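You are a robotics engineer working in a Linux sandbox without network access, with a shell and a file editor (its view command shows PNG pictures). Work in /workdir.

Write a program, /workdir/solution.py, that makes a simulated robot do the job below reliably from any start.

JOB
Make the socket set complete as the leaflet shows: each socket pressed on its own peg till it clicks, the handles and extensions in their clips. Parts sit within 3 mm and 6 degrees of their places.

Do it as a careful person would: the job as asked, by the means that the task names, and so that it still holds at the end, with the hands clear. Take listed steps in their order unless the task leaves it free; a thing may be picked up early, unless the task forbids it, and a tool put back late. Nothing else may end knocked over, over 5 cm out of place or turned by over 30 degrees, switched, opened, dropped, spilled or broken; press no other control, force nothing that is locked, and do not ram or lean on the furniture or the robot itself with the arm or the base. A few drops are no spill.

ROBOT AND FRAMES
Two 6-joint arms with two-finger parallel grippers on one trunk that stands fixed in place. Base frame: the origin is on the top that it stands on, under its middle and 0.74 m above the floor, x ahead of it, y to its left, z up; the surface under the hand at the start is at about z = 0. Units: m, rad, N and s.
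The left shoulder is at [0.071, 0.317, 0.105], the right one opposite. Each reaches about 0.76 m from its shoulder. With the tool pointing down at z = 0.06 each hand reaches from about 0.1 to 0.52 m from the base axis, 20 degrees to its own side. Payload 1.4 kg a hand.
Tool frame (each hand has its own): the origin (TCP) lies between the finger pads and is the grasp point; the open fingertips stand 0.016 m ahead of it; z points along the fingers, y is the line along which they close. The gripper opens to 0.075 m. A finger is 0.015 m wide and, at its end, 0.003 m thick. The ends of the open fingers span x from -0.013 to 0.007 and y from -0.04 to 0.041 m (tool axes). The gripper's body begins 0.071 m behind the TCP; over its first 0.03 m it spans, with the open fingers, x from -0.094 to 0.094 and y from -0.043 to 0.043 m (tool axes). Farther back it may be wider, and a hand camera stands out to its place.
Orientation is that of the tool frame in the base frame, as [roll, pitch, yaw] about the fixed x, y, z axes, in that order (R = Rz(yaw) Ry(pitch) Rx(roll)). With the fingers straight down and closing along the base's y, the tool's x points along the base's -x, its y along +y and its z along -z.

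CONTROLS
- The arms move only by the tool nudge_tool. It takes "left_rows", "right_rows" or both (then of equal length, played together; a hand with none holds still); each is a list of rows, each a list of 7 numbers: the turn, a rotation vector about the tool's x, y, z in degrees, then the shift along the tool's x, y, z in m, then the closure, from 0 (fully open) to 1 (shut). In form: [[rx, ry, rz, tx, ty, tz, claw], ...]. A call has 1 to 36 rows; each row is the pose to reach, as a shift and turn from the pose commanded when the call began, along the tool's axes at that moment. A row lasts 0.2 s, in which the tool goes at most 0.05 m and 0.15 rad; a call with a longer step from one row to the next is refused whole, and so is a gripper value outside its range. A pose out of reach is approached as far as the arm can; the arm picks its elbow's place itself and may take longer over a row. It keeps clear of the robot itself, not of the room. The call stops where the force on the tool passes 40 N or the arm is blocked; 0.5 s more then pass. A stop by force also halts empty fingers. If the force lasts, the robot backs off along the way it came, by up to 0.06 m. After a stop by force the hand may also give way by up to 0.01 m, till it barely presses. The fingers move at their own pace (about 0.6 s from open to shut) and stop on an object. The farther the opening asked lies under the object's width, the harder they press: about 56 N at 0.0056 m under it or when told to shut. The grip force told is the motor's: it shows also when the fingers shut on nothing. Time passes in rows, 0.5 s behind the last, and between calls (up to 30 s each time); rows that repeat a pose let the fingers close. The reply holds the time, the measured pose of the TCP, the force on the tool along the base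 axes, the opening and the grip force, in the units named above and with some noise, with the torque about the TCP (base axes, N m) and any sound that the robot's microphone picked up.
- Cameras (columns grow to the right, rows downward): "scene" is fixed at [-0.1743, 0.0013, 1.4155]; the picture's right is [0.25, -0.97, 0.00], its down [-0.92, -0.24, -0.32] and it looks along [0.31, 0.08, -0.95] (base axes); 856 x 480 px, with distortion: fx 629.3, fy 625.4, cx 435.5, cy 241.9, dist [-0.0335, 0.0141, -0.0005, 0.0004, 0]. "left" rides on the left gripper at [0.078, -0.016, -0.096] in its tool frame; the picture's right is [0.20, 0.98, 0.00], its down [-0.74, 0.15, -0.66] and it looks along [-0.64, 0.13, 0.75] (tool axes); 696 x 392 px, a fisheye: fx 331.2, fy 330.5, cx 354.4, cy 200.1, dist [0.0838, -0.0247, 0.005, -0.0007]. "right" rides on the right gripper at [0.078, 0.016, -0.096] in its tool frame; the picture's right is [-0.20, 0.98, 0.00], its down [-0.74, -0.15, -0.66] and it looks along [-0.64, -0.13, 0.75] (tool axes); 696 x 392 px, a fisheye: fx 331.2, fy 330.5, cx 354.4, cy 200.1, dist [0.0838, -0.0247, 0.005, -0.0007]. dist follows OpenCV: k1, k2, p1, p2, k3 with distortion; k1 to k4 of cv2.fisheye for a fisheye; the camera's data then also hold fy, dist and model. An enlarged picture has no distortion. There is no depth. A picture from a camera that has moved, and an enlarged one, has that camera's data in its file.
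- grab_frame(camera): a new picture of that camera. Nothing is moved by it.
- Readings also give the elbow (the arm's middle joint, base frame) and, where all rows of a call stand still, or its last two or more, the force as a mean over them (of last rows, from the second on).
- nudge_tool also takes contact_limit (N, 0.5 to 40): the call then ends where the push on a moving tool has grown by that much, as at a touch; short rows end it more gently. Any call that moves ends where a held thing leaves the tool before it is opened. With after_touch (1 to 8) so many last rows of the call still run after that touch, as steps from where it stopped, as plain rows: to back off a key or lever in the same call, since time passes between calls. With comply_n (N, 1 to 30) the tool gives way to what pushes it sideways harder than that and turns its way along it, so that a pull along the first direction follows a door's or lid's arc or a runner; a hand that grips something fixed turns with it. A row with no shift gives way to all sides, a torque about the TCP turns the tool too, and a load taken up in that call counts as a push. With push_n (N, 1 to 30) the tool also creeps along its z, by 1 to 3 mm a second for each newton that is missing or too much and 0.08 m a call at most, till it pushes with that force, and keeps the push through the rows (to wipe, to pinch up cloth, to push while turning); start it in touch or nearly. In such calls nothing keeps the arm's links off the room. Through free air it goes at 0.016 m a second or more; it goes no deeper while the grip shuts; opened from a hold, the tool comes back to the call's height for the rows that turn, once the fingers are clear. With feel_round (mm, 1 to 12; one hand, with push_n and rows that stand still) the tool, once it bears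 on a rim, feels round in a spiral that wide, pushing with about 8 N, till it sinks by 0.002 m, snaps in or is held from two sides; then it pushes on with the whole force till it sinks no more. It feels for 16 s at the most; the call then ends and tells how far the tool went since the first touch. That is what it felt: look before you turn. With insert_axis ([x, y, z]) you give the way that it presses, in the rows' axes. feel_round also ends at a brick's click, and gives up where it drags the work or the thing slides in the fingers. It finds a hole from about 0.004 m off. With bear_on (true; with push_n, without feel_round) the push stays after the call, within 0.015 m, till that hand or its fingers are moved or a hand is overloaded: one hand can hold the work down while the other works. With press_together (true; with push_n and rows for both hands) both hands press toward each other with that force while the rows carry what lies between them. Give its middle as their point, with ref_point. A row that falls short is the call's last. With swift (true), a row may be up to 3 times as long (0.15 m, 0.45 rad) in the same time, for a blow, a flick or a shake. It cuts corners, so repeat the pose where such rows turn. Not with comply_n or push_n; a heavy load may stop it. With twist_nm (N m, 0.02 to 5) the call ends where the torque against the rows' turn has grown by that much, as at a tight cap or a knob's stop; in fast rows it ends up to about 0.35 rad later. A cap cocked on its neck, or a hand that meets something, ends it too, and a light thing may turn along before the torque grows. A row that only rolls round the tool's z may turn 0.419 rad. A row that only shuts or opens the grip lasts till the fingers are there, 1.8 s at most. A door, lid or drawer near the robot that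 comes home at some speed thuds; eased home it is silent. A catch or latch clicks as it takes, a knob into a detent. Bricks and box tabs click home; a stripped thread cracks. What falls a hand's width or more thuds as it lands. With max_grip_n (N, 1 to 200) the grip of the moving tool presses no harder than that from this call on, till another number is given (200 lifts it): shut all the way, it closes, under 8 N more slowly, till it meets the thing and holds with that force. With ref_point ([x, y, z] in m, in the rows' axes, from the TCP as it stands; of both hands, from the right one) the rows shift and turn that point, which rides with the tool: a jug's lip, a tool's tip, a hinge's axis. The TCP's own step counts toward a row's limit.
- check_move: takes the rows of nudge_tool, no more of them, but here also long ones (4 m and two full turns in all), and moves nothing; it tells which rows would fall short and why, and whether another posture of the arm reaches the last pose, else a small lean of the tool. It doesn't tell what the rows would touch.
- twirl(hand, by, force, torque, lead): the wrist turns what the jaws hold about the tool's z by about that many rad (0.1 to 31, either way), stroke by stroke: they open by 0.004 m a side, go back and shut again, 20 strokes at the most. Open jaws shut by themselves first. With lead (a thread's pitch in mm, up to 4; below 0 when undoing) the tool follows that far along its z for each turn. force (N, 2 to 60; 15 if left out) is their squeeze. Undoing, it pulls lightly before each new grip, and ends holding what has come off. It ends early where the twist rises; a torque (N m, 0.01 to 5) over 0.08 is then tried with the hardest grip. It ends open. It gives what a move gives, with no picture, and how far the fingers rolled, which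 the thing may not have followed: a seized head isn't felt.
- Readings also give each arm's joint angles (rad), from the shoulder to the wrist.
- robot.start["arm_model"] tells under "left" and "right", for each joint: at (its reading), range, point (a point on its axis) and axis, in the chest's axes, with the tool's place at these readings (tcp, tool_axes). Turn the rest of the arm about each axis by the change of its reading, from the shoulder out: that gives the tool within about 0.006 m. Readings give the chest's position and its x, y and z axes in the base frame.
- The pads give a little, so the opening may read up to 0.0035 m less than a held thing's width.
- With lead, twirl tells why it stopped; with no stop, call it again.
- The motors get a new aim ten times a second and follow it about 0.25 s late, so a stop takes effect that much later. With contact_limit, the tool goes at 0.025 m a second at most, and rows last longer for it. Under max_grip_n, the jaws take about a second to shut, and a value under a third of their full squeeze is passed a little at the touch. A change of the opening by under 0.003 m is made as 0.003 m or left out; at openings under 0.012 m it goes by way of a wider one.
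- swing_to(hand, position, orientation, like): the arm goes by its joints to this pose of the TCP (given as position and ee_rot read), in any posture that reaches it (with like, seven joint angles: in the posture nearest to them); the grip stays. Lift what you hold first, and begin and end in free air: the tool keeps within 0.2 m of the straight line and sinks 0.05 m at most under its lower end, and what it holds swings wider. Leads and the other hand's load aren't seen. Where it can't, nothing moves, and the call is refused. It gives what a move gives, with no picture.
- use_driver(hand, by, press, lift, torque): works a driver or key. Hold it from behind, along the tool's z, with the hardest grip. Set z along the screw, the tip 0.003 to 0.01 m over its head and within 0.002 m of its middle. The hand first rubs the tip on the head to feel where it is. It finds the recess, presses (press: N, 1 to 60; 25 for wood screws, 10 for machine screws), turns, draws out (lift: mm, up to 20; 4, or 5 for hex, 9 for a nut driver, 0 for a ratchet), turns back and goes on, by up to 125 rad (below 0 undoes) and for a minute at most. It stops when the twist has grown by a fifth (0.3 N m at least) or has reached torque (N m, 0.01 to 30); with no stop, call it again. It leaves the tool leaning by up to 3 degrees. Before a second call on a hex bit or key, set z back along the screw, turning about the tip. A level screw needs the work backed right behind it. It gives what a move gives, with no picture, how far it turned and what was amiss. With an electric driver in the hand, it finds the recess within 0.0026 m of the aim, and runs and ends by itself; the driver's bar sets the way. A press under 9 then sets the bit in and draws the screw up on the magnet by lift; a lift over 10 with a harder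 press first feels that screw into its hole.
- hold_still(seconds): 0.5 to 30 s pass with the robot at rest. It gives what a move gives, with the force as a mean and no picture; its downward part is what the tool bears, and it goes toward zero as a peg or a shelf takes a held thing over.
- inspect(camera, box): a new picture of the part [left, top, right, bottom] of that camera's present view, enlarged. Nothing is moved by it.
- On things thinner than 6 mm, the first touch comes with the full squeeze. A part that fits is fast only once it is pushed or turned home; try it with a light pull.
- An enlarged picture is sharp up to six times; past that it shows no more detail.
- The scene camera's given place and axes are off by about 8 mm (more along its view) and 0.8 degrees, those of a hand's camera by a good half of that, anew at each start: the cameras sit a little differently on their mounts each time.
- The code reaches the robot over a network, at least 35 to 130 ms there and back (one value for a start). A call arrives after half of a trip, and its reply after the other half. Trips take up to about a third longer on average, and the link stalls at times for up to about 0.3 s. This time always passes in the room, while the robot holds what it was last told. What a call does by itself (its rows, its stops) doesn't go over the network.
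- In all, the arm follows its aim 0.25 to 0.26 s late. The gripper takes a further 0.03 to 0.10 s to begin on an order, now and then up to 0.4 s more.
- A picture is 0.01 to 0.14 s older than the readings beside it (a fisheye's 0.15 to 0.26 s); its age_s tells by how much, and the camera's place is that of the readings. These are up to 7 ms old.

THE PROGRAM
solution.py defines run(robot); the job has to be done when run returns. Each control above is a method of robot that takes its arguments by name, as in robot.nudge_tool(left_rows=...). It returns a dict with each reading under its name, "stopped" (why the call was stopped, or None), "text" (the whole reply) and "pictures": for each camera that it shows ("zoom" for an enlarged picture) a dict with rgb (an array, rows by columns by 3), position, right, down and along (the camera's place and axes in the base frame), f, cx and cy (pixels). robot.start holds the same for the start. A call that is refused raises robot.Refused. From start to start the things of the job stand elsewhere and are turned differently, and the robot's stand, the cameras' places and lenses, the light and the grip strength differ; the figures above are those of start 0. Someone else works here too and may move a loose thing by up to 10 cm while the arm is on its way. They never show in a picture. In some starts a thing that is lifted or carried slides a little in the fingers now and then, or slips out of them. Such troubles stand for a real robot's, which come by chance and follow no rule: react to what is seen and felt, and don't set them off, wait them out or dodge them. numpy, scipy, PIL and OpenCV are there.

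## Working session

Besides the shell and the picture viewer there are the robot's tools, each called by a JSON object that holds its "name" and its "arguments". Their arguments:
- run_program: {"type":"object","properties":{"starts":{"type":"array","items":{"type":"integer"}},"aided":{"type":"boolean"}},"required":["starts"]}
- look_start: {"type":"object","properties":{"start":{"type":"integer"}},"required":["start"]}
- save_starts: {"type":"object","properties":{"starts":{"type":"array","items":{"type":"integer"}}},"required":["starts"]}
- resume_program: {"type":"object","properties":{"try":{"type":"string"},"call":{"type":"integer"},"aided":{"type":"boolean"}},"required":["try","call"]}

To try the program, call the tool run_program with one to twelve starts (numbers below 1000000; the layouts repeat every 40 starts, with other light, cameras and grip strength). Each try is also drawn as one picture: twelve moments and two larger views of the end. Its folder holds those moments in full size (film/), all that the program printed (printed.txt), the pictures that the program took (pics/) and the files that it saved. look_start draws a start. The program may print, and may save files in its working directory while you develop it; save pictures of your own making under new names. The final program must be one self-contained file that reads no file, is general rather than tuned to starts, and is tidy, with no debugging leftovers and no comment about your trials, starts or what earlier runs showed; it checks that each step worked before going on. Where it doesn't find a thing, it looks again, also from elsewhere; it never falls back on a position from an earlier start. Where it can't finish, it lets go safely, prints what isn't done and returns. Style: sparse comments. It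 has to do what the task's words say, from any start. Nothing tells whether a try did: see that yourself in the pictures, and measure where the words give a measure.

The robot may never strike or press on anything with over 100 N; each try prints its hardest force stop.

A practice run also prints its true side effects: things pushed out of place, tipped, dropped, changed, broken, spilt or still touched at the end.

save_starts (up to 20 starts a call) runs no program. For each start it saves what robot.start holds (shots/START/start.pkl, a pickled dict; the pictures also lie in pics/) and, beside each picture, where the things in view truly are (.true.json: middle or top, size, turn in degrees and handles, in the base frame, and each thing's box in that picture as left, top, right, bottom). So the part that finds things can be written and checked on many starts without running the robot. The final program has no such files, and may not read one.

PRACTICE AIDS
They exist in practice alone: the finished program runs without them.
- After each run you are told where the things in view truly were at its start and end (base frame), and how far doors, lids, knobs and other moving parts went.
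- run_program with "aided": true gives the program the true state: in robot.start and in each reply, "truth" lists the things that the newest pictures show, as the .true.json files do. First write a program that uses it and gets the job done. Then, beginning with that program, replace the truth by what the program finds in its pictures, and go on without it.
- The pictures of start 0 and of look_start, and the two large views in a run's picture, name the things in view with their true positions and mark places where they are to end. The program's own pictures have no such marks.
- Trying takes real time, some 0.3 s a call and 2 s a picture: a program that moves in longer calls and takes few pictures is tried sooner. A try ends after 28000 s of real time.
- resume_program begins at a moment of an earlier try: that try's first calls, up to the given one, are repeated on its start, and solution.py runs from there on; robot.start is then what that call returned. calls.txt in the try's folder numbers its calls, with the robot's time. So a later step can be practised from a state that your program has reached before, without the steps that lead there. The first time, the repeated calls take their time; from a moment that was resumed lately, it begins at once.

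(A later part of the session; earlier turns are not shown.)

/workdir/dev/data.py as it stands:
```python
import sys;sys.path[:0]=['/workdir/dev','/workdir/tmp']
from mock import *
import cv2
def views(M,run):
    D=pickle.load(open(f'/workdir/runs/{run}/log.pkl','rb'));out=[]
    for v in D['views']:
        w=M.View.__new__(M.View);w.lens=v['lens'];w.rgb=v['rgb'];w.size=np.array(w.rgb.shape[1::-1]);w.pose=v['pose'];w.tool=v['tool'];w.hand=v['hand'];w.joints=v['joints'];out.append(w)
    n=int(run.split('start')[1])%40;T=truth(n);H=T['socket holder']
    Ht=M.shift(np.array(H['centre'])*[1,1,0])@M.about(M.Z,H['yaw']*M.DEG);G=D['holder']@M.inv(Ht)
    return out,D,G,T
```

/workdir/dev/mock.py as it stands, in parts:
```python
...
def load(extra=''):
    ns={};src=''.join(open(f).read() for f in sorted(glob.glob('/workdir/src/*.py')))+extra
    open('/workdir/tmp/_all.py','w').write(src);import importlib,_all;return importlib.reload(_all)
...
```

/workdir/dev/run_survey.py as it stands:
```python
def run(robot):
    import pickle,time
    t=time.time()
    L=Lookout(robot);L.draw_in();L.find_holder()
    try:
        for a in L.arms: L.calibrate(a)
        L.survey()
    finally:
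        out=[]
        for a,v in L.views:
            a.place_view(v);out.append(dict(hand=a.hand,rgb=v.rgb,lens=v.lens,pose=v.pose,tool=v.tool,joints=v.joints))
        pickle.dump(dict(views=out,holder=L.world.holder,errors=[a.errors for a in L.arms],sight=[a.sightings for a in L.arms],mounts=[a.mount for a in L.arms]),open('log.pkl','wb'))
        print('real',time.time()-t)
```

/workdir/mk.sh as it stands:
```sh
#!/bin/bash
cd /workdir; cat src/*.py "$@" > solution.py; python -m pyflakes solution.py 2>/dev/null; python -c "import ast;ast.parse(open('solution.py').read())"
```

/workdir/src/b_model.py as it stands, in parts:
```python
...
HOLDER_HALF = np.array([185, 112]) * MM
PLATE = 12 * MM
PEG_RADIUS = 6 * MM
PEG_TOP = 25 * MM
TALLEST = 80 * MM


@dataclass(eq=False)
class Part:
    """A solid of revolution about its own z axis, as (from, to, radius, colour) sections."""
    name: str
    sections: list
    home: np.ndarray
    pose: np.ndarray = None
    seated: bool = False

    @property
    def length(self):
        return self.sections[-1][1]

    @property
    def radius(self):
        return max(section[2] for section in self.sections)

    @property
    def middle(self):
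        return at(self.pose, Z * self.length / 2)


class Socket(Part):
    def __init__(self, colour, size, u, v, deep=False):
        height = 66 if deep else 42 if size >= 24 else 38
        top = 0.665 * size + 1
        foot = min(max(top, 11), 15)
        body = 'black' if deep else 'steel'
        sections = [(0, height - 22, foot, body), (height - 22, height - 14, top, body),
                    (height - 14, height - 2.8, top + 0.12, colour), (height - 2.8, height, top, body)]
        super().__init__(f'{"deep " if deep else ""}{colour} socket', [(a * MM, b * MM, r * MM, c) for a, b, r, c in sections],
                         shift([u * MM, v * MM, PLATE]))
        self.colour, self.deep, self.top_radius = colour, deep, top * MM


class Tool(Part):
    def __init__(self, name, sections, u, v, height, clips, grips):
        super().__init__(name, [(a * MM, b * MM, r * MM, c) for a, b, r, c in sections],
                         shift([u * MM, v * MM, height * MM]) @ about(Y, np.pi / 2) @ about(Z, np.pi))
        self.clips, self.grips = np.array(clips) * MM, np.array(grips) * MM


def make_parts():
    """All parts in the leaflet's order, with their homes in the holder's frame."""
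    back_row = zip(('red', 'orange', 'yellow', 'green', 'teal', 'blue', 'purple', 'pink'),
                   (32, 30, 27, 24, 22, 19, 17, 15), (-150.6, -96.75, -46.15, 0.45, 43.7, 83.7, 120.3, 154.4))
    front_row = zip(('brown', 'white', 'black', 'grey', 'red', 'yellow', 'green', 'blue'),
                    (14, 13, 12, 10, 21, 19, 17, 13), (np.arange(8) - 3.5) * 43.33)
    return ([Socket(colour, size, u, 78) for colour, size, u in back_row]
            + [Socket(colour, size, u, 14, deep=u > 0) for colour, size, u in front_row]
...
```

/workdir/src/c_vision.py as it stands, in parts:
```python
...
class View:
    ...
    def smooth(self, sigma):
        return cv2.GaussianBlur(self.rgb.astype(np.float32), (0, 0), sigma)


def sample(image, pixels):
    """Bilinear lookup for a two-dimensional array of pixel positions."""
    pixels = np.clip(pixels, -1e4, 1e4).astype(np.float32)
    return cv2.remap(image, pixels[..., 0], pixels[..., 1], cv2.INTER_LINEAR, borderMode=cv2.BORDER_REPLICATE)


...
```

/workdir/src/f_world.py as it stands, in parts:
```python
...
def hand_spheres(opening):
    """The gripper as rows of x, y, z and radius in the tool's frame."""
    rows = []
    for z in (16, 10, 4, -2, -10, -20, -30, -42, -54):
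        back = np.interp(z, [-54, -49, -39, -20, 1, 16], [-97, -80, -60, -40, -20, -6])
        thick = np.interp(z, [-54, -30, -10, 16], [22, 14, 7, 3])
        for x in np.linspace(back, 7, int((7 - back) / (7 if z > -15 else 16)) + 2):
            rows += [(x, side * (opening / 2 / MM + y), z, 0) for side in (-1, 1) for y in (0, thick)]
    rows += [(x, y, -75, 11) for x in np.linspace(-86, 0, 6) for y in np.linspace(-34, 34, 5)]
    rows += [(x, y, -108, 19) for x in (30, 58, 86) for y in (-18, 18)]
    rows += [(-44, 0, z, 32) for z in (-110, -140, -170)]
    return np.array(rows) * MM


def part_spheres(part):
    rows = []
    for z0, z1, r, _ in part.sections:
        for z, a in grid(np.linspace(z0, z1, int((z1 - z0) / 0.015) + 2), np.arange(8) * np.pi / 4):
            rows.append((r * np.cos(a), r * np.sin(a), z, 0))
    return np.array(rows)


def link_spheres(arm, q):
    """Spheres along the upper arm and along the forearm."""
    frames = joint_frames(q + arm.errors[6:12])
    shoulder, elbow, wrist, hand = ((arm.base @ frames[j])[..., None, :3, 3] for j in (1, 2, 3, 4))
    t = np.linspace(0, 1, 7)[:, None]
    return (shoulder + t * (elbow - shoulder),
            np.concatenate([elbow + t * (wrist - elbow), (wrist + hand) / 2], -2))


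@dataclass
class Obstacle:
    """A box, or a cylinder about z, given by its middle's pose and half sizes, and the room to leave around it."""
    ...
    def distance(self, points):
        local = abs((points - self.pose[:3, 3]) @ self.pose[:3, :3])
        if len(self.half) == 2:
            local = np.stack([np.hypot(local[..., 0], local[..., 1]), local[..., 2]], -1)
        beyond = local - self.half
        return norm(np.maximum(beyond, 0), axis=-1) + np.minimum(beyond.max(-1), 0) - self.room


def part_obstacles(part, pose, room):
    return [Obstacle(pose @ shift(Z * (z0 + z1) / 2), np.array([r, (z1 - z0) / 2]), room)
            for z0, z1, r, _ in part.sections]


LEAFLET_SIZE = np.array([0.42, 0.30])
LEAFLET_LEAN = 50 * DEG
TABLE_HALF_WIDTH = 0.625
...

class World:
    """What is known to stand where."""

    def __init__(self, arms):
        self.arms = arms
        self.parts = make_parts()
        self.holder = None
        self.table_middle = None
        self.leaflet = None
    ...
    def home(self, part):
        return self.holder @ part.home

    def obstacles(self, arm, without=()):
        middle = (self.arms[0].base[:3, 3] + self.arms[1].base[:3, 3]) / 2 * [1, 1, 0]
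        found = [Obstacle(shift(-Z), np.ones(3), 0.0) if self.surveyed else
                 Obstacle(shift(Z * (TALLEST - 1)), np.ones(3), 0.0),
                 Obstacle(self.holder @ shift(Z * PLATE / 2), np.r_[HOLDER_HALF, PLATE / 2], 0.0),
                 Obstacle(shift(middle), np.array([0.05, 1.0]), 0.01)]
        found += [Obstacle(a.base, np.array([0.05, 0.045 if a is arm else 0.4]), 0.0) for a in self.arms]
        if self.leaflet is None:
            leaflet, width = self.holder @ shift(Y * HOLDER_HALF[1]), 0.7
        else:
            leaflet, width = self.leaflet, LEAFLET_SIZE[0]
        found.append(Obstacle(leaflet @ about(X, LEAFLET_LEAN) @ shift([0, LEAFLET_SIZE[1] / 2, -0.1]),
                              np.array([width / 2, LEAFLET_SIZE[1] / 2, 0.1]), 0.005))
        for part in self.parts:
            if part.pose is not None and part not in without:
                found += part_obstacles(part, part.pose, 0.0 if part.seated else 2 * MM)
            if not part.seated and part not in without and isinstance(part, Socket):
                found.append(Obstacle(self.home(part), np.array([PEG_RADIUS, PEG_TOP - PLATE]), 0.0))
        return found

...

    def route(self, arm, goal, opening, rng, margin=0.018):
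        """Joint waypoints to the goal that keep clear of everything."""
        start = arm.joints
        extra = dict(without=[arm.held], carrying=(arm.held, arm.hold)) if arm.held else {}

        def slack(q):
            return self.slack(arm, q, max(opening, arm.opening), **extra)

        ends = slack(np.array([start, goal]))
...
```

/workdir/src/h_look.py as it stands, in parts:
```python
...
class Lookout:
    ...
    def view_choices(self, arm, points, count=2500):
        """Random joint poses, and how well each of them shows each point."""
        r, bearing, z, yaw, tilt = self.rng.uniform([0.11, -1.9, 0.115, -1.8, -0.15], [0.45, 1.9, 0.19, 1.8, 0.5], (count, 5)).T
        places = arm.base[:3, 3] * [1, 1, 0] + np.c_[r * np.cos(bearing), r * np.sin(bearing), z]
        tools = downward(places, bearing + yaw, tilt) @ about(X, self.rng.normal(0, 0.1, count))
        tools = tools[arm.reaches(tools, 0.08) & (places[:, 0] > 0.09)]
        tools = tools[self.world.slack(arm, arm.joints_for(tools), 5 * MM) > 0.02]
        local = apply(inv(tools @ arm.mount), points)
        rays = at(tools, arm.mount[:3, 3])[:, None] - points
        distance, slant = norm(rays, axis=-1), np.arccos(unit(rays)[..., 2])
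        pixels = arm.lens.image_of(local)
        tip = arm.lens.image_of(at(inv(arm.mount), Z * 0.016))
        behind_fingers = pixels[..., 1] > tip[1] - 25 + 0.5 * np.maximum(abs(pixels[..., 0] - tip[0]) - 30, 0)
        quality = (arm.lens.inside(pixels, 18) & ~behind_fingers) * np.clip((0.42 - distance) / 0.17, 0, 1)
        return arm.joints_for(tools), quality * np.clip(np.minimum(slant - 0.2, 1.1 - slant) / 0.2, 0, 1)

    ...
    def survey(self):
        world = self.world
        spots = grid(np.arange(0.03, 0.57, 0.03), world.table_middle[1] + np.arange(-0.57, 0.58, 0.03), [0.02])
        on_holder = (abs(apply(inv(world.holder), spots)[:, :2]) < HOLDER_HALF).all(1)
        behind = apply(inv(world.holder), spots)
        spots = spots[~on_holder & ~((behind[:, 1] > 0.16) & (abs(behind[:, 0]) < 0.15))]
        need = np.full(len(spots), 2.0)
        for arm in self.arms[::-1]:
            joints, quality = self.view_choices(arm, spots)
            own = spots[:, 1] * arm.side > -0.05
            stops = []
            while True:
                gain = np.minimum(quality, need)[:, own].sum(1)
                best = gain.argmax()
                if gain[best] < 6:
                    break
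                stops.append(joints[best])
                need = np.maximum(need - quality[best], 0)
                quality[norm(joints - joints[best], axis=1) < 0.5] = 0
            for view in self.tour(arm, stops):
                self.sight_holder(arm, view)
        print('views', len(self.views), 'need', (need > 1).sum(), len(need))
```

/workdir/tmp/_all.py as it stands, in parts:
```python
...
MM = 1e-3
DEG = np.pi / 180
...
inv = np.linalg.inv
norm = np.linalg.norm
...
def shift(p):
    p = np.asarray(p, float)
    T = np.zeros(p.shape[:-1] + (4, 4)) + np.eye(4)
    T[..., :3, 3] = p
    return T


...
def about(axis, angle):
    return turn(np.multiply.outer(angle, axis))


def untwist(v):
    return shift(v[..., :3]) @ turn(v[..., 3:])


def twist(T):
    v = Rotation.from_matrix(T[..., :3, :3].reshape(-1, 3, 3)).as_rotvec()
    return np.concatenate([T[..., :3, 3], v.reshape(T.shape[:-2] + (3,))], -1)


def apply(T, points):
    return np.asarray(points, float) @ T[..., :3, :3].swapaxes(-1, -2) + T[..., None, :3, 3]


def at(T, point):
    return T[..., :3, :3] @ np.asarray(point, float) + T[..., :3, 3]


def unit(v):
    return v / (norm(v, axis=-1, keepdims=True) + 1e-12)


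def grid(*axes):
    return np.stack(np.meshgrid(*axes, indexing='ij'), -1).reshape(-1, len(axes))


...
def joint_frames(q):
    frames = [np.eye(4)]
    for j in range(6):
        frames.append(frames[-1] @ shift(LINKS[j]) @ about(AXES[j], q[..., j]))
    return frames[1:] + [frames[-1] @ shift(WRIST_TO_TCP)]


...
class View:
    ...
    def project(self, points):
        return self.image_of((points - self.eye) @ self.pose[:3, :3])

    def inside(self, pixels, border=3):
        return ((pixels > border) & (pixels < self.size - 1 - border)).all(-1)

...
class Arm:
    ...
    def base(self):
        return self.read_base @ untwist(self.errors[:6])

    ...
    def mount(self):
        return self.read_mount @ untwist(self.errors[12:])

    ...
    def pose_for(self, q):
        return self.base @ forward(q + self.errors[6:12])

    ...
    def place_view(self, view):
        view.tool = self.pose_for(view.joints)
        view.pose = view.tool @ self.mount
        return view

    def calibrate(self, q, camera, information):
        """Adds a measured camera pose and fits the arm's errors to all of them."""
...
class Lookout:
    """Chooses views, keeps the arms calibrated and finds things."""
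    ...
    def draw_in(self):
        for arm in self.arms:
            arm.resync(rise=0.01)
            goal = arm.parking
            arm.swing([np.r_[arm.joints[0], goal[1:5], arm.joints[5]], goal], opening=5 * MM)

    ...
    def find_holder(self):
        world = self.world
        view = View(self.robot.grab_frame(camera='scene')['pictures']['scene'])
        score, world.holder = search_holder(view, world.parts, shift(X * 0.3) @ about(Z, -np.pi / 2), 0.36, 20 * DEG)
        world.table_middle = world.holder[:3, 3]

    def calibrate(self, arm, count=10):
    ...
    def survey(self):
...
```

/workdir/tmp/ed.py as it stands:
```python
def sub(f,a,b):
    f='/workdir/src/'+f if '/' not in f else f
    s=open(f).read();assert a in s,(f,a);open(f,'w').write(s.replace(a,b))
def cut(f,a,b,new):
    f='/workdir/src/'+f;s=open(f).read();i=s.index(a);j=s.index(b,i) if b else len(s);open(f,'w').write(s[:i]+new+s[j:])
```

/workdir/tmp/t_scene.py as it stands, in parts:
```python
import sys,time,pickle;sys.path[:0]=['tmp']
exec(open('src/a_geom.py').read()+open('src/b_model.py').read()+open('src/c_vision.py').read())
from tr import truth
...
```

View /workdir/tmp/a.png

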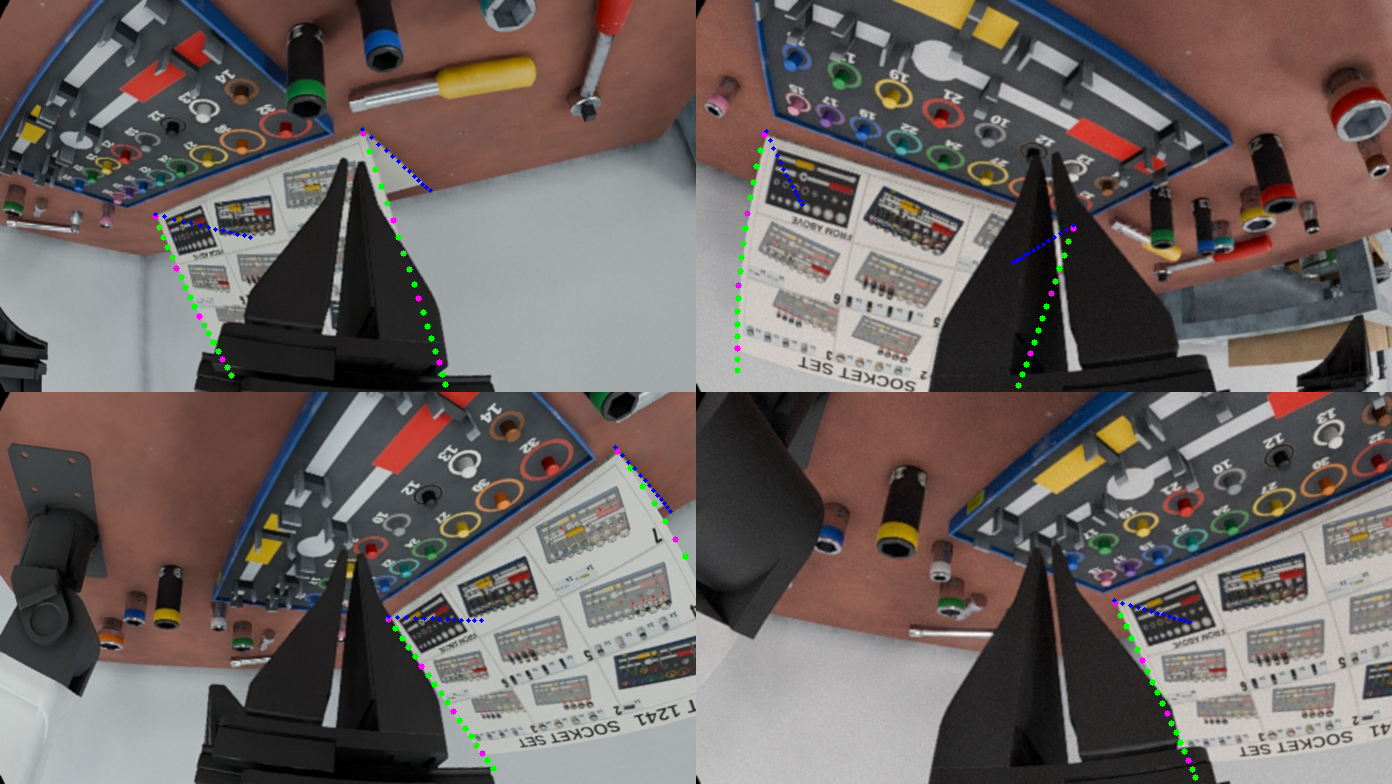

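```bash
cd /workdir; cat > tmp/m3.py <<'E'
import sys;sys.path[:0]=['/workdir/dev']
from data import *
M=load();from _all import *
V,D,G,T=views(M,sys.argv[1]);H=D['holder']
def virt(v,c,half,n=460):
    d=unit(c-v.eye);r=unit(np.cross(d,Z));dn=np.cross(d,r)
    a,b=np.meshgrid(np.linspace(-half,half,n),np.linspace(-half,half,n))
    return cv2.remap(v.rgb,*np.float32(v.project(c+a[...,None]*r+b[...,None]*dn)).transpose(2,0,1),cv2.INTER_CUBIC)
ims=[]
for c,half in [(at(H,[-.11,-.06,.02]),.08),(at(H,[0,-.06,.02]),.08),(at(H,[.12,-.06,.02]),.08)]+[(at(G,T[k]['centre']),h) for k,h in(('ratchet handle',.12),('short extension',.06),('long extension',.09))]:
    ok=[v for v in V if v.inside(v.project(c[None]),70)[0] and v.project(c[None])[0,1]<170]
    v=min(ok,key=lambda v:norm(v.eye-c));ims.append(virt(v,c,half))
cv2.imwrite('tmp/a.png',np.vstack([np.hstack(ims[:3]),np.hstack(ims[3:])])[...,::-1])
E
python tmp/m3.py 013_start3; ls runs/010_start0/pics | grep zoom | grep png | wc -l
```

```text
12
```

View /workdir/tmp/a.png

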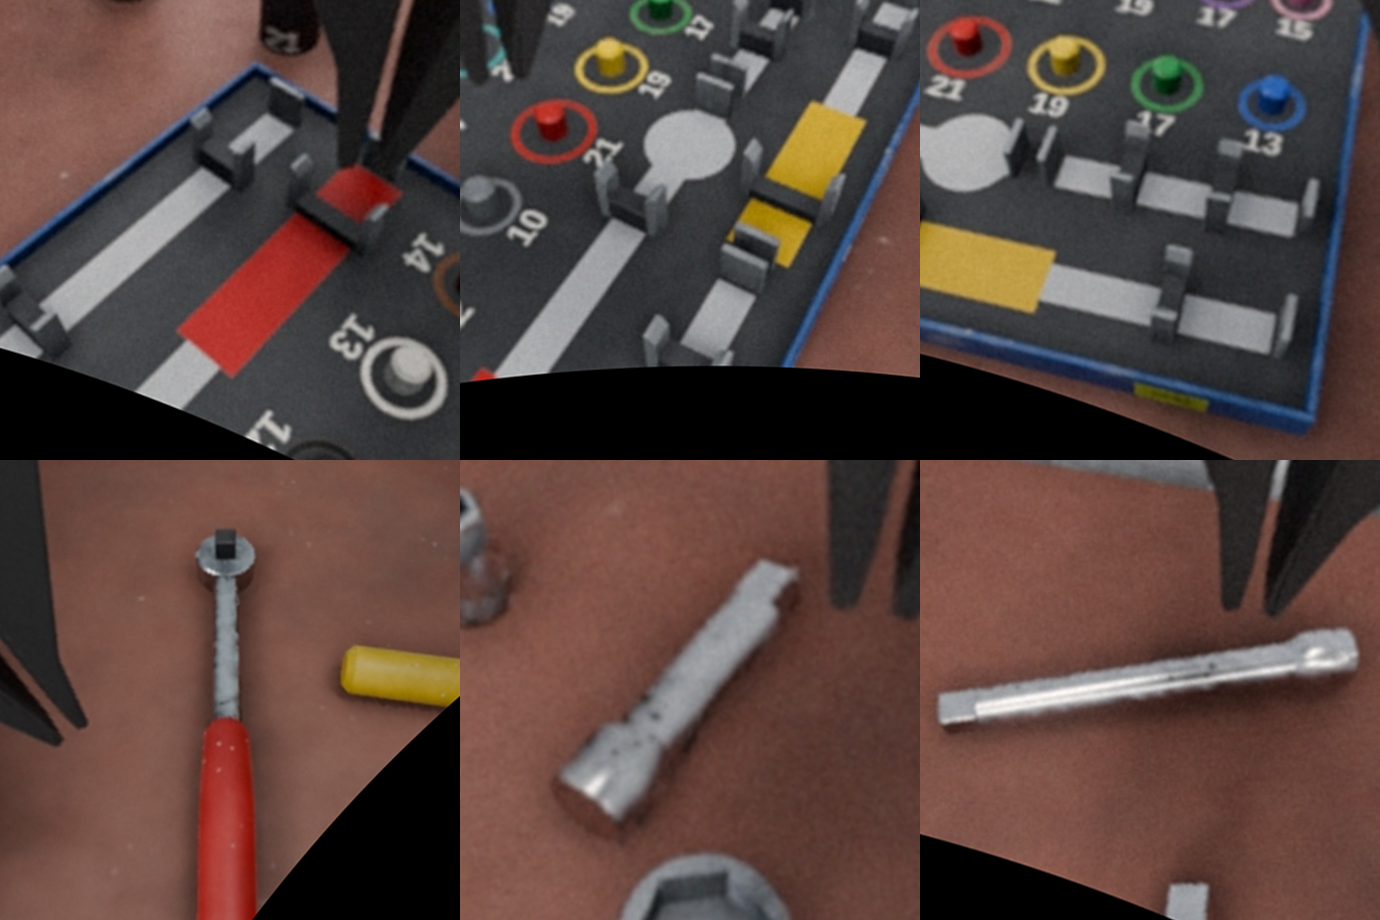

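```bash
cd /workdir; cat > tmp/e1.py <<'E'
from ed import *
cut('f_world.py','def link_spheres','@dataclass','''# Spheres of the links as joint frame, x, y, z and radius, beginning with those of the upper arm.
UPPER_ARM = [(1, 0, 0, z, 36) for z in range(0, 240, 44)]
LOWER_ARM = ([(2, 0, 0, 0, 50), (2, -48, 0, 0, 46)] + [(2, -60, 0, z, 36) for z in range(40, 220, 42)]
             + [(3, 0, 0, 0, 44), (3, 0, 0, 74, 38), (3, -38, 0, 74, 40), (3, -72, 0, 74, 40)])
LINK_RADII = np.array([row[4] for row in UPPER_ARM + LOWER_ARM]) * MM


def link_centres(arm, q):
    frames = [arm.base @ frame for frame in joint_frames(q + arm.errors[6:12])[:4]]
    return np.stack([at(frames[j], np.array(p) * MM) for j, *p, _ in UPPER_ARM + LOWER_ARM], -2)


''')
cut('f_world.py','LEAFLET_SIZE =','class World','''TABLE_HALF_WIDTH = 0.615
PARKED_HAND = np.array([(x, 0, z) for x in (-0.06, 0, 0.06) for z in (-0.02, -0.09)])


''')
cut('f_world.py','    def obstacles(self','    def route(','''    @property
    def pole(self):
        return (self.arms[0].base[:3, 3] + self.arms[1].base[:3, 3]) / 2 * [1, 1, 0]

    def fixtures(self, arm):
        """Tall things, which the whole arm has to avoid."""
        foot, width = self.holder @ shift(Y * (HOLDER_HALF[1] - 0.01)), 0.7
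        if self.leaflet is not None:
            foot, width = self.leaflet, LEAFLET_SIZE[0]
        sheet = foot @ about(X, LEAFLET_LEAN) @ shift([0, LEAFLET_SIZE[1] / 2, -0.08])
        wall = shift([0, self.table_middle[1] - TABLE_HALF_WIDTH - 1, 0])
        return [Obstacle(sheet, np.r_[width / 2, LEAFLET_SIZE[1] / 2, 0.08], 0.01),
                Obstacle(shift(self.pole), np.array([0.045, 1.0]), 0.01), Obstacle(wall, np.array([3.0, 1.0, 3.0]), 0.0)]

    def obstacles(self, arm, without=()):
        """Low things, which only the hand can meet."""
        found = [Obstacle(shift(Z * (-1 if self.surveyed else TALLEST - 1)), np.ones(3), -4 * MM),
                 Obstacle(self.holder @ shift(Z * PLATE / 2), np.r_[HOLDER_HALF, PLATE / 2], -2 * MM)]
        found += [Obstacle(a.base, np.array([0.05, 0.045 if a is arm else 0.4]), 0.0) for a in self.arms]
        for part in self.parts:
            if part.pose is not None and part not in without:
                found += part_obstacles(part, part.pose, 0.0 if part.seated else 2 * MM)
            found += [Obstacle(self.holder @ shift(middle), half, 0.0) for middle, half in part.mounts]
        return found

    def slack(self, arm, q, opening, without=(), carrying=None):
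        """Least distance from the arm at each of the joint poses q to anything else, up to 0.05 m."""
        spheres = hand_spheres(opening)
        if carrying:
            part, hold = carrying
            spheres = np.vstack([spheres, np.pad(apply(hold, part_surface(part)), ((0, 0), (0, 1)))])
        tools = arm.pose_for(q)
        points, radii = apply(tools, spheres[:, :3]), spheres[:, 3]
        least = np.full(len(q), 0.05)
        fixtures = self.fixtures(arm)
        obstacles = fixtures + self.obstacles(arm, without)
        for group in (spheres[:, 2] < -0.025, spheres[:, 2] >= -0.025):
            some, sizes = points[:, group], radii[group]
            middles = some.mean(1)
            extent = (norm(some[0] - middles[0], axis=1) + sizes).max()
            for obstacle in obstacles:
                near = obstacle.distance(middles) - extent < least
                if near.any():
                    least[near] = np.minimum(least[near], (obstacle.distance(some[near]) - sizes).min(1))
        links = link_centres(arm, q)
        upper = len(UPPER_ARM)
        for fixture in fixtures:
            least = np.minimum(least, (fixture.distance(links[:, 2:]) - LINK_RADII[2:]).min(1))
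        bulky = radii > 0.017
        least = np.minimum(least, (norm(points[:, bulky, None] - links[:, None, :upper], axis=-1)
                                   - radii[bulky, None]).min((1, 2)) - 0.026)
        other = next(a for a in self.arms if a is not arm)
        theirs = np.vstack([link_centres(other, other.parking), apply(other.pose_for(other.parking), PARKED_HAND)])
        mine = np.concatenate([points[:, ::8], points[:, bulky], links[:, upper:]], 1)
        gaps = norm(mine[:, :, None] - theirs, axis=-1).min(2) - np.r_[radii[::8], radii[bulky], LINK_RADII[upper:]]
        return np.minimum(least, gaps.min(1) - 0.065)

    def hidden(self, eyes, points):
        """Whether the leaflet lies between each eye and each point."""
        if self.leaflet is None:
            return np.zeros((len(eyes), len(points)), bool)
        to_sheet = inv(self.leaflet @ about(X, LEAFLET_LEAN))
        a, b = apply(to_sheet, eyes)[:, None], apply(to_sheet, points)[None]
        crossing = a + (b - a) * (a[..., 2:] / (a[..., 2:] - b[..., 2:] + 1e-9))
        return (a[..., 2] * b[..., 2] < 0) & (abs(crossing[..., 0]) < LEAFLET_SIZE[0] / 2)

''')
cut('f_world.py','def part_spheres','# Spheres of the links','''def part_surface(part):
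    return np.array([(r * np.cos(a), r * np.sin(a), z) for z0, z1, r, _ in part.sections
                     for z, a in grid(np.linspace(z0, z1, int((z1 - z0) / 0.015) + 2), np.arange(8) * np.pi / 4)])


''')
sub('f_world.py','(x, y, -75, 11)','(x, y, -78, 16)')
sub('f_world.py','(x, y, -108, 19)','(x, y, -108, 21)')
sub('b_model.py','TALLEST = 80 * MM\n','TALLEST = 80 * MM\nLEAFLET_SIZE = np.array([0.42, 0.297])\nLEAFLET_LEAN = 60 * DEG\n')
sub('b_model.py','''        self.colour, self.deep, self.top_radius = colour, deep, top * MM
''','''        self.colour, self.deep, self.top_radius = colour, deep, top * MM
        self.mounts = [(self.home[:3, 3], np.array([PEG_RADIUS, PEG_TOP - PLATE]))]
''')
sub('b_model.py','''        self.clips, self.grips = np.array(clips) * MM, np.array(grips) * MM
''','''        self.clips, self.grips = np.array(clips) * MM, np.array(grips) * MM
        self.mounts = [(at(self.home, Z * z), np.array([4 * MM, self.radius_at(z) + 5 * MM, 9 * MM])) for z in self.clips]
        self.mounts += [(at(self.home, Z * z), np.array([1.5, 8, 4]) * MM) for z in (-3.5 * MM, self.length + 3.5 * MM)]
''')
sub('b_model.py','''    @property
    def middle(self):''','''    def radius_at(self, z):
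        return next(r for _, z1, r, _ in self.sections if z <= z1)

    @property
    def middle(self):''')
open('/workdir/src/c_vision.py','a').write('''def search_leaflet(views, holder):
    """Pose of the leaflet's lower edge, where pale paper meets the reddish table."""
    maps = []
    for view in views:
        image = view.smooth(1.0)
        reddish = np.clip(((image[..., 0] - image[..., 2]) / (image.sum(2) + 20) - 0.04) / 0.06, 0, 1)
        maps.append((np.clip((image.min(2) - 60) / 50, 0, 1) * (1 - reddish), reddish))
    half = LEAFLET_SIZE[0] / 2
    across, upward = np.linspace(-half, half, 20), np.linspace(0.01, 0.12, 8)

    def outline(grow):
        sides = apply(about(X, LEAFLET_LEAN), grid([-half - grow, half + grow], upward, [0]))
        return np.vstack([grid(across, [-grow], [0]), sides]) + Z * 4 * MM

    best = holder @ shift(Y * (HOLDER_HALF[1] + 0.06))
    for step, count in ((0.016, 8), (0.006, 3), (0.002, 3)):
        k = np.arange(-count, count + 1)
        moves = grid(k * step, k * step * 0.6, [0], [0], [0], k * step * 3)
        poses = best @ untwist(moves)
        inner, outer = apply(poses, outline(-0.7 * step)), apply(poses, outline(0.7 * step))
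        score = 0
        for view, (paper, table) in zip(views, maps):
            a, b = view.project(inner), view.project(outer)
            score += (sample(paper, a) * sample(table, b) * (view.inside(a) & view.inside(b))).sum(1)
        best = poses[score.argmax()]
    return best


''')
sub('h_look.py','''quality = (arm.lens.inside(pixels, 18) & ~behind_fingers) * np.clip((0.42 - distance) / 0.17, 0, 1)''','''visible = arm.lens.inside(pixels, 18) & ~behind_fingers & ~self.world.hidden(at(tools, arm.mount[:3, 3]), points)
        quality = visible * np.clip((0.42 - distance) / 0.17, 0, 1)''')
sub('h_look.py','''        spots = grid(np.arange(0.03, 0.57, 0.03), world.table_middle[1] + np.arange(-0.57, 0.58, 0.03), [0.02])
        on_holder = (abs(apply(inv(world.holder), spots)[:, :2]) < HOLDER_HALF).all(1)
        behind = apply(inv(world.holder), spots)
        spots = spots[~on_holder & ~((behind[:, 1] > 0.16) & (abs(behind[:, 0]) < 0.15))]
''','''        world.leaflet = search_leaflet([view for _, view in self.views], world.holder)
        spots = grid(np.arange(0.04, 0.56, 0.03), world.table_middle[1] + np.arange(-0.54, 0.55, 0.03), [0.02])
        on_holder = (abs(apply(inv(world.holder), spots)[:, :2]) < HOLDER_HALF).all(1)
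        behind = apply(inv(world.leaflet), spots)
        spots = spots[~on_holder & ~((behind[:, 1] > -0.01) & (abs(behind[:, 0]) < LEAFLET_SIZE[0] / 2 + 0.01))]
''')
E
cd tmp; python e1.py; cd ..; cat tmp/t_look.py; sed -i 's/holder=L.world.holder,/holder=L.world.holder,leaflet=L.world.leaflet,/' dev/run_survey.py
cat > tmp/t2.py <<'E'
import sys;sys.path[:0]=['/workdir/dev']
from data import *
M=load();from _all import *
for run in ['015_start55','015_start105','013_start3','015_start40','015_start52','015_start73']:
    V,D,G,T=views(M,run);t=time.time();L=search_leaflet(V[:20],D['holder']);w=twist(inv(D['holder'])@L)
    print(run,len(V),np.round([w[0]*1e3,w[1]*1e3-112,w[5]/DEG],1),round(time.time()-t,1))
E
python tmp/t2.py
```

```text
import sys;sys.path[:0]=['dev'];from mock import *
M=load()
def sight(self,arm,view,search=False):
    if len(arm.sightings)<10: arm.sightings.append((view.joints,0,0))
    return True
M.Lookout.sight_holder=sight
R0=M.World.route
def route(self,arm,goal,*a):
    global last;last=[arm.joints,goal,np.r_[arm.pose[:3,3],arm.pose_for(goal)[:3,3]],np.r_[self.slack(arm,np.linspace(arm.joints,goal,6),0.005)*100]];return R0(self,arm,goal,*a)
M.World.route=route
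for n in eval(sys.argv[1]):
    r=Robot(M,n);t=time.time();L=M.Lookout(r);L.draw_in();L.world.holder=r.holder();L.world.table_middle=L.world.holder[:3,3]
    try:
        for a in L.arms:L.calibrate(a)
        L.survey()
    except M.Trouble as e: print(n,e)
    print('  ',n,r.rows,round(time.time()-t),end=' ')
    if len(sys.argv)>2: print(np.round(last,2))
015_start55 53 [ 57.1  75.1 -16.2] 0.8
015_start105 54 [27.8 37.4 -1.7] 0.8
013_start3 55 [ 5.7 53.4  5.5] 0.8
015_start40 32 [-10.1  42.3   4.5] 0.8
015_start52 27 [21.9 62.7  2.8] 0.8
015_start73 28 [115.7  86.   -4.5] 0.8
```

```bash
cd /workdir; sed -i 's/^M.Lookout.sight_holder=sight/M.Lookout.sight_holder=sight;M.search_leaflet=lambda v,h:h@M.shift([0.03,0.15,0])/' tmp/t_look.py; python tmp/t_look.py "range(0,40,3)" | tr '\n' ' ' | sed 's/views//g'; cat > dev/run_survey.py <<'E'
def run(robot):
    import pickle,time
    t=time.time()
    L=Lookout(robot);L.draw_in();L.find_holder()
    try:
        for a in L.arms: L.calibrate(a)
        L.survey()
    except Trouble as e: print(e)
    out=[]
    for a,v in L.views:
        a.place_view(v);out.append(dict(hand=a.hand,rgb=v.rgb,lens=v.lens,pose=v.pose,tool=v.tool,joints=v.joints))
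    pickle.dump(dict(views=out,holder=L.world.holder,leaflet=L.world.leaflet,errors=[a.errors for a in L.arms],sight=[a.sightings for a in L.arms],mounts=[a.mount for a in L.arms]),open('log.pkl','wb'))
    print('real',time.time()-t)
E
./mk.sh dev/run_survey.py; df -h /workdir | tail -1
```

```text
 50 need 7 494    0 735 2  51 need 8 530    3 822 3  50 need 1 533    6 743 2  50 need 5 504    9 691 2  51 need 2 504    12 763 2  49 need 5 502    15 767 2  47 need 14 502    18 718 2  48 need 4 502    21 698 2  51 need 7 536    24 766 2  50 need 9 528    27 783 2  51 need 10 531    30 729 2  48 need 4 496    33 718 3  49 need 8 521    36 704 2  49 need 10 505    39 738 2 /dev/vda        252G  3.5G   78G   5% /
```

{"name": "run_program", "arguments": {"starts": [40,52,73,69,62,46], "aided": true}}

```text
start 40: the program ran to its end; ended at 193 s after 105 calls; force stops 0; side effects: none; picture: runs/016_start40/film.png
truly, at the start (base frame, m): socket holder middle [0.267, 0.187, 0.018], turned -95.0 degrees; ratchet handle middle [0.374, 0.636, 0.017], turned -2.0 degrees; short extension middle [0.468, -0.165, 0.01], turned -117.0 degrees; long extension middle [0.287, -0.26, 0.009], turned 2.0 degrees; spinner handle middle [0.445, 0.507, 0.013], turned -113.0 degrees; red-banded socket middle [0.222, 0.426, 0.021], turned -90.0 degrees; orange-banded socket middle [0.149, -0.202, 0.021], turned 10.0 degrees; yellow-banded socket middle [0.296, 0.497, 0.021], turned 79.0 degrees; green-banded socket middle [0.285, -0.113, 0.021], turned 86.0 degrees; teal-banded socket middle [0.362, 0.552, 0.019], turned -141.0 degrees; blue-banded socket middle [0.156, -0.041, 0.019], turned -64.0 degrees; purple-banded socket middle [0.128, 0.504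, 0.019], turned -39.0 degrees; pink-banded socket middle [0.399, -0.059, 0.019], turned 177.0 degrees; brown-banded socket middle [0.117, 0.454, 0.019], turned -64.0 degrees; white-banded socket middle [0.211, -0.071, 0.019], turned -86.0 degrees; black-banded socket middle [0.186, 0.571, 0.019], turned 136.0 degrees
truly, at the end (base frame, m): socket holder middle [0.267, 0.187, 0.018], turned -95.0 degrees; ratchet handle middle [0.374, 0.636, 0.017], turned -2.0 degrees; short extension middle [0.468, -0.165, 0.01], turned -117.0 degrees; long extension middle [0.287, -0.26, 0.009], turned 2.0 degrees; spinner handle middle [0.445, 0.507, 0.013], turned -113.0 degrees; red-banded socket middle [0.222, 0.426, 0.021], turned -90.0 degrees; orange-banded socket middle [0.149, -0.202, 0.021], turned 10.0 degrees; yellow-banded socket middle [0.296, 0.497, 0.021], turned 79.0 degrees; green-banded socket middle [0.285, -0.113, 0.021], turned 86.0 degrees; teal-banded socket middle [0.362, 0.552, 0.019], turned -141.0 degrees; blue-banded socket middle [0.156, -0.041, 0.019], turned -64.0 degrees; purple-banded socket middle [0.128, 0.504, 0.019], turned -39.0 degrees; pink-banded socket middle [0.399, -0.059, 0.019], turned 177.0 degrees; brown-banded socket middle [0.117, 0.454, 0.019], turned -64.0 degrees; white-banded socket middle [0.211, -0.071, 0.019], turned -86.0 degrees; black-banded socket middle [0.186, 0.571, 0.019], turned 136.0 degrees
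views 49 need 10 513
real 97.00487780570984

start 52: the program ran to its end; ended at 196 s after 111 calls; force stops 0; side effects: none; picture: runs/016_start52/film.png
truly, at the start (base frame, m): socket holder middle [0.288, 0.084, 0.018], turned -87.0 degrees; ratchet handle middle [0.264, 0.569, 0.017], turned 1.0 degrees; short extension middle [0.348, -0.236, 0.01], turned -82.0 degrees; long extension middle [0.319, -0.367, 0.009], turned -16.0 degrees; spinner handle middle [0.401, 0.398, 0.013], turned -90.0 degrees; red-banded socket middle [0.153, 0.314, 0.021], turned -91.0 degrees; orange-banded socket middle [0.175, -0.294, 0.021], turned -22.0 degrees; yellow-banded socket middle [0.276, 0.388, 0.021], turned 103.0 degrees; green-banded socket middle [0.287, -0.234, 0.021], turned 74.0 degrees; teal-banded socket middle [0.335, 0.473, 0.019], turned -135.0 degrees; blue-banded socket middle [0.083, -0.076, 0.019], turned -67.0 degrees; purple-banded socket middle [0.152, 0.418, 0.019], turned 9.0 degrees; pink-banded socket middle [0.39, -0.149, 0.019], turned 156.0 degrees; brown-banded socket middle [0.218, 0.399, 0.019], turned -54.0 degrees; white-banded socket middle [0.133, -0.156, 0.019], turned -71.0 degrees; black-banded socket middle [0.219, 0.472, 0.019], turned 74.0 degrees
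truly, at the end (base frame, m): socket holder middle [0.288, 0.084, 0.018], turned -87.0 degrees; ratchet handle middle [0.264, 0.569, 0.017], turned 1.0 degrees; short extension middle [0.348, -0.236, 0.01], turned -82.0 degrees; long extension middle [0.319, -0.367, 0.009], turned -16.0 degrees; spinner handle middle [0.401, 0.398, 0.013], turned -90.0 degrees; red-banded socket middle [0.153, 0.314, 0.021], turned -91.0 degrees; orange-banded socket middle [0.175, -0.294, 0.021], turned -22.0 degrees; yellow-banded socket middle [0.276, 0.388, 0.021], turned 103.0 degrees; green-banded socket middle [0.287, -0.234, 0.021], turned 74.0 degrees; teal-banded socket middle [0.335, 0.473, 0.019], turned -135.0 degrees; blue-banded socket middle [0.083, -0.076, 0.019], turned -67.0 degrees; purple-banded socket middle [0.152, 0.418, 0.019], turned 9.0 degrees; pink-banded socket middle [0.39, -0.149, 0.019], turned 156.0 degrees; brown-banded socket middle [0.218, 0.399, 0.019], turned -54.0 degrees; white-banded socket middle [0.133, -0.156, 0.019], turned -71.0 degrees; black-banded socket middle [0.219, 0.472, 0.019], turned 74.0 degrees
views 51 need 9 514
real 101.28536629676819

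start 73: the program ran to its end; ended at 194 s after 109 calls; force stops 0; side effects: none; picture: runs/016_start73/film.png
truly, at the start (base frame, m): socket holder middle [0.267, 0.081, 0.018], turned -85.0 degrees; ratchet handle middle [0.305, 0.546, 0.017], turned 2.0 degrees; short extension middle [0.426, -0.207, 0.01], turned -97.0 degrees; long extension middle [0.312, -0.335, 0.009], turned 0.0 degrees; spinner handle middle [0.483, 0.327, 0.013], turned -108.0 degrees; red-banded socket middle [0.154, 0.337, 0.021], turned -78.0 degrees; orange-banded socket middle [0.115, -0.16, 0.021], turned 26.0 degrees; yellow-banded socket middle [0.221, 0.313, 0.021], turned 80.0 degrees; green-banded socket middle [0.281, -0.234, 0.021], turned 95.0 degrees; teal-banded socket middle [0.453, 0.485, 0.019], turned -106.0 degrees; blue-banded socket middle [0.178, -0.164, 0.019], turned -95.0 degrees; purple-banded socket middle [0.24, 0.48, 0.019], turned -5.0 degrees; pink-banded socket middle [0.371, -0.164, 0.019], turned 126.0 degrees; brown-banded socket middle [0.309, 0.415, 0.019], turned -20.0 degrees; white-banded socket middle [0.181, -0.256, 0.019], turned -55.0 degrees; black-banded socket middle [0.196, 0.447, 0.019], turned 127.0 degrees
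truly, at the end (base frame, m): socket holder middle [0.267, 0.081, 0.018], turned -85.0 degrees; ratchet handle middle [0.305, 0.546, 0.017], turned 2.0 degrees; short extension middle [0.426, -0.207, 0.01], turned -97.0 degrees; long extension middle [0.312, -0.335, 0.009], turned 0.0 degrees; spinner handle middle [0.483, 0.327, 0.013], turned -108.0 degrees; red-banded socket middle [0.154, 0.337, 0.021], turned -78.0 degrees; orange-banded socket middle [0.115, -0.16, 0.021], turned 26.0 degrees; yellow-banded socket middle [0.221, 0.313, 0.021], turned 80.0 degrees; green-banded socket middle [0.281, -0.234, 0.021], turned 95.0 degrees; teal-banded socket middle [0.453, 0.485, 0.019], turned -106.0 degrees; blue-banded socket middle [0.178, -0.164, 0.019], turned -95.0 degrees; purple-banded socket middle [0.24, 0.48, 0.019], turned -5.0 degrees; pink-banded socket middle [0.371, -0.164, 0.019], turned 126.0 degrees; brown-banded socket middle [0.309, 0.415, 0.019], turned -20.0 degrees; white-banded socket middle [0.181, -0.256, 0.019], turned -55.0 degrees; black-banded socket middle [0.196, 0.447, 0.019], turned 127.0 degrees
views 50 need 6 528
real 97.69385814666748

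start 69: the program ran to its end; ended at 189 s after 107 calls; force stops 0; side effects: none; picture: runs/016_start69/film.png
truly, at the start (base frame, m): socket holder middle [0.27, 0.176, 0.018], turned -84.0 degrees; ratchet handle middle [0.262, 0.627, 0.017], turned -1.0 degrees; short extension middle [0.423, -0.182, 0.01], turned -112.0 degrees; long extension middle [0.262, -0.294, 0.009], turned -15.0 degrees; spinner handle middle [0.484, 0.504, 0.013], turned -118.0 degrees; red-banded socket middle [0.198, 0.419, 0.021], turned -97.0 degrees; orange-banded socket middle [0.09, -0.149, 0.021], turned 24.0 degrees; yellow-banded socket middle [0.283, 0.49, 0.021], turned 70.0 degrees; green-banded socket middle [0.296, -0.126, 0.021], turned 77.0 degrees; teal-banded socket middle [0.346, 0.549, 0.019], turned -128.0 degrees; blue-banded socket middle [0.174, -0.064, 0.019], turned -107.0 degrees; purple-banded socket middle [0.172, 0.556, 0.019], turned 23.0 degrees; pink-banded socket middle [0.376, -0.065, 0.019], turned 131.0 degrees; brown-banded socket middle [0.123, 0.42, 0.019], turned -47.0 degrees; white-banded socket middle [0.099, -0.008, 0.019], turned -20.0 degrees; black-banded socket middle [0.261, 0.543, 0.019], turned 96.0 degrees
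truly, at the end (base frame, m): socket holder middle [0.27, 0.176, 0.018], turned -84.0 degrees; ratchet handle middle [0.262, 0.627, 0.017], turned -1.0 degrees; short extension middle [0.423, -0.182, 0.01], turned -112.0 degrees; long extension middle [0.262, -0.294, 0.009], turned -15.0 degrees; spinner handle middle [0.484, 0.504, 0.013], turned -118.0 degrees; red-banded socket middle [0.198, 0.419, 0.021], turned -97.0 degrees; orange-banded socket middle [0.09, -0.149, 0.021], turned 24.0 degrees; yellow-banded socket middle [0.283, 0.49, 0.021], turned 70.0 degrees; green-banded socket middle [0.296, -0.126, 0.021], turned 77.0 degrees; teal-banded socket middle [0.346, 0.549, 0.019], turned -128.0 degrees; blue-banded socket middle [0.174, -0.064, 0.019], turned -107.0 degrees; purple-banded socket middle [0.172, 0.556, 0.019], turned 23.0 degrees; pink-banded socket middle [0.376, -0.065, 0.019], turned 131.0 degrees; brown-banded socket middle [0.123, 0.42, 0.019], turned -47.0 degrees; white-banded socket middle [0.099, -0.008, 0.019], turned -20.0 degrees; black-banded socket middle [0.261, 0.543, 0.019], turned 96.0 degrees
views 49 need 2 522
real 97.07441449165344

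start 62: the program ran to its end; ended at 191 s after 111 calls; force stops 0; side effects: none; picture: runs/016_start62/film.png
truly, at the start (base frame, m): socket holder middle [0.352, -0.122, 0.018], turned -94.0 degrees; ratchet handle middle [0.322, 0.333, 0.017], turned 3.0 degrees; short extension middle [0.428, -0.437, 0.01], turned -63.0 degrees; long extension middle [0.26, -0.545, 0.009], turned 11.0 degrees; spinner handle middle [0.463, 0.214, 0.013], turned -121.0 degrees; red-banded socket middle [0.107, 0.023, 0.021], turned -113.0 degrees; orange-banded socket middle [0.107, -0.459, 0.021], turned -7.0 degrees; yellow-banded socket middle [0.21, 0.133, 0.021], turned 46.0 degrees; green-banded socket middle [0.276, -0.41, 0.021], turned 82.0 degrees; teal-banded socket middle [0.366, 0.26, 0.019], turned -126.0 degrees; purple-banded socket middle [0.168, 0.201, 0.019], turned 27.0 degrees; pink-banded socket middle [0.355, -0.372, 0.019], turned 121.0 degrees; brown-banded socket middle [0.266, 0.192, 0.019], turned -73.0 degrees; white-banded socket middle [0.279, -0.462, 0.019], turned -80.0 degrees; black-banded socket middle [0.172, 0.264, 0.019], turned 141.0 degrees; grey-banded socket middle [0.191, -0.473, 0.019], turned 144.0 degrees
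truly, at the end (base frame, m): socket holder middle [0.352, -0.122, 0.018], turned -94.0 degrees; ratchet handle middle [0.322, 0.333, 0.017], turned 3.0 degrees; short extension middle [0.428, -0.437, 0.01], turned -63.0 degrees; long extension middle [0.26, -0.545, 0.009], turned 11.0 degrees; spinner handle middle [0.463, 0.214, 0.013], turned -121.0 degrees; red-banded socket middle [0.107, 0.023, 0.021], turned -113.0 degrees; orange-banded socket middle [0.107, -0.459, 0.021], turned -7.0 degrees; yellow-banded socket middle [0.21, 0.133, 0.021], turned 46.0 degrees; green-banded socket middle [0.276, -0.41, 0.021], turned 82.0 degrees; teal-banded socket middle [0.366, 0.26, 0.019], turned -126.0 degrees; blue-banded socket middle [0.18, -0.344, 0.019], turned -67.0 degrees; purple-banded socket middle [0.168, 0.201, 0.019], turned 27.0 degrees; pink-banded socket middle [0.355, -0.372, 0.019], turned 121.0 degrees; brown-banded socket middle [0.266, 0.192, 0.019], turned -73.0 degrees; white-banded socket middle [0.279, -0.462, 0.019], turned -80.0 degrees; black-banded socket middle [0.172, 0.264, 0.019], turned 141.0 degrees
views 52 need 11 539
real 101.35021424293518

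start 46: the program ran to its end; ended at 190 s after 110 calls; force stops 0; side effects: none; picture: runs/016_start46/film.png
truly, at the start (base frame, m): socket holder middle [0.353, -0.017, 0.018], turned -93.0 degrees; ratchet handle middle [0.414, 0.456, 0.017], turned 12.0 degrees; short extension middle [0.451, -0.349, 0.01], turned -57.0 degrees; long extension middle [0.21, -0.444, 0.009], turned 8.0 degrees; spinner handle middle [0.449, 0.3, 0.013], turned -96.0 degrees; red-banded socket middle [0.193, 0.221, 0.021], turned -60.0 degrees; orange-banded socket middle [0.156, -0.382, 0.021], turned -2.0 degrees; yellow-banded socket middle [0.291, 0.296, 0.021], turned 80.0 degrees; green-banded socket middle [0.291, -0.317, 0.021], turned 68.0 degrees; teal-banded socket middle [0.38, 0.349, 0.019], turned -125.0 degrees; blue-banded socket middle [0.168, -0.15, 0.019], turned -51.0 degrees; purple-banded socket middle [0.214, 0.371, 0.019], turned -35.0 degrees; pink-banded socket middle [0.359, -0.252, 0.019], turned 167.0 degrees; brown-banded socket middle [0.239, 0.303, 0.019], turned -62.0 degrees; white-banded socket middle [0.186, -0.215, 0.019], turned -38.0 degrees; black-banded socket middle [0.36, 0.292, 0.019], turned 93.0 degrees
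truly, at the end (base frame, m): socket holder middle [0.353, -0.017, 0.018], turned -93.0 degrees; ratchet handle middle [0.414, 0.456, 0.017], turned 12.0 degrees; short extension middle [0.451, -0.349, 0.01], turned -57.0 degrees; long extension middle [0.21, -0.444, 0.009], turned 8.0 degrees; spinner handle middle [0.449, 0.3, 0.013], turned -96.0 degrees; red-banded socket middle [0.193, 0.221, 0.021], turned -60.0 degrees; orange-banded socket middle [0.156, -0.382, 0.021], turned -2.0 degrees; yellow-banded socket middle [0.291, 0.296, 0.021], turned 80.0 degrees; green-banded socket middle [0.291, -0.317, 0.021], turned 68.0 degrees; teal-banded socket middle [0.38, 0.349, 0.019], turned -125.0 degrees; blue-banded socket middle [0.168, -0.15, 0.019], turned -51.0 degrees; purple-banded socket middle [0.214, 0.371, 0.019], turned -35.0 degrees; pink-banded socket middle [0.359, -0.252, 0.019], turned 167.0 degrees; brown-banded socket middle [0.239, 0.303, 0.019], turned -62.0 degrees; white-banded socket middle [0.186, -0.215, 0.019], turned -38.0 degrees; black-banded socket middle [0.36, 0.292, 0.019], turned 93.0 degrees
views 51 need 5 526
real 100.31124091148376
```

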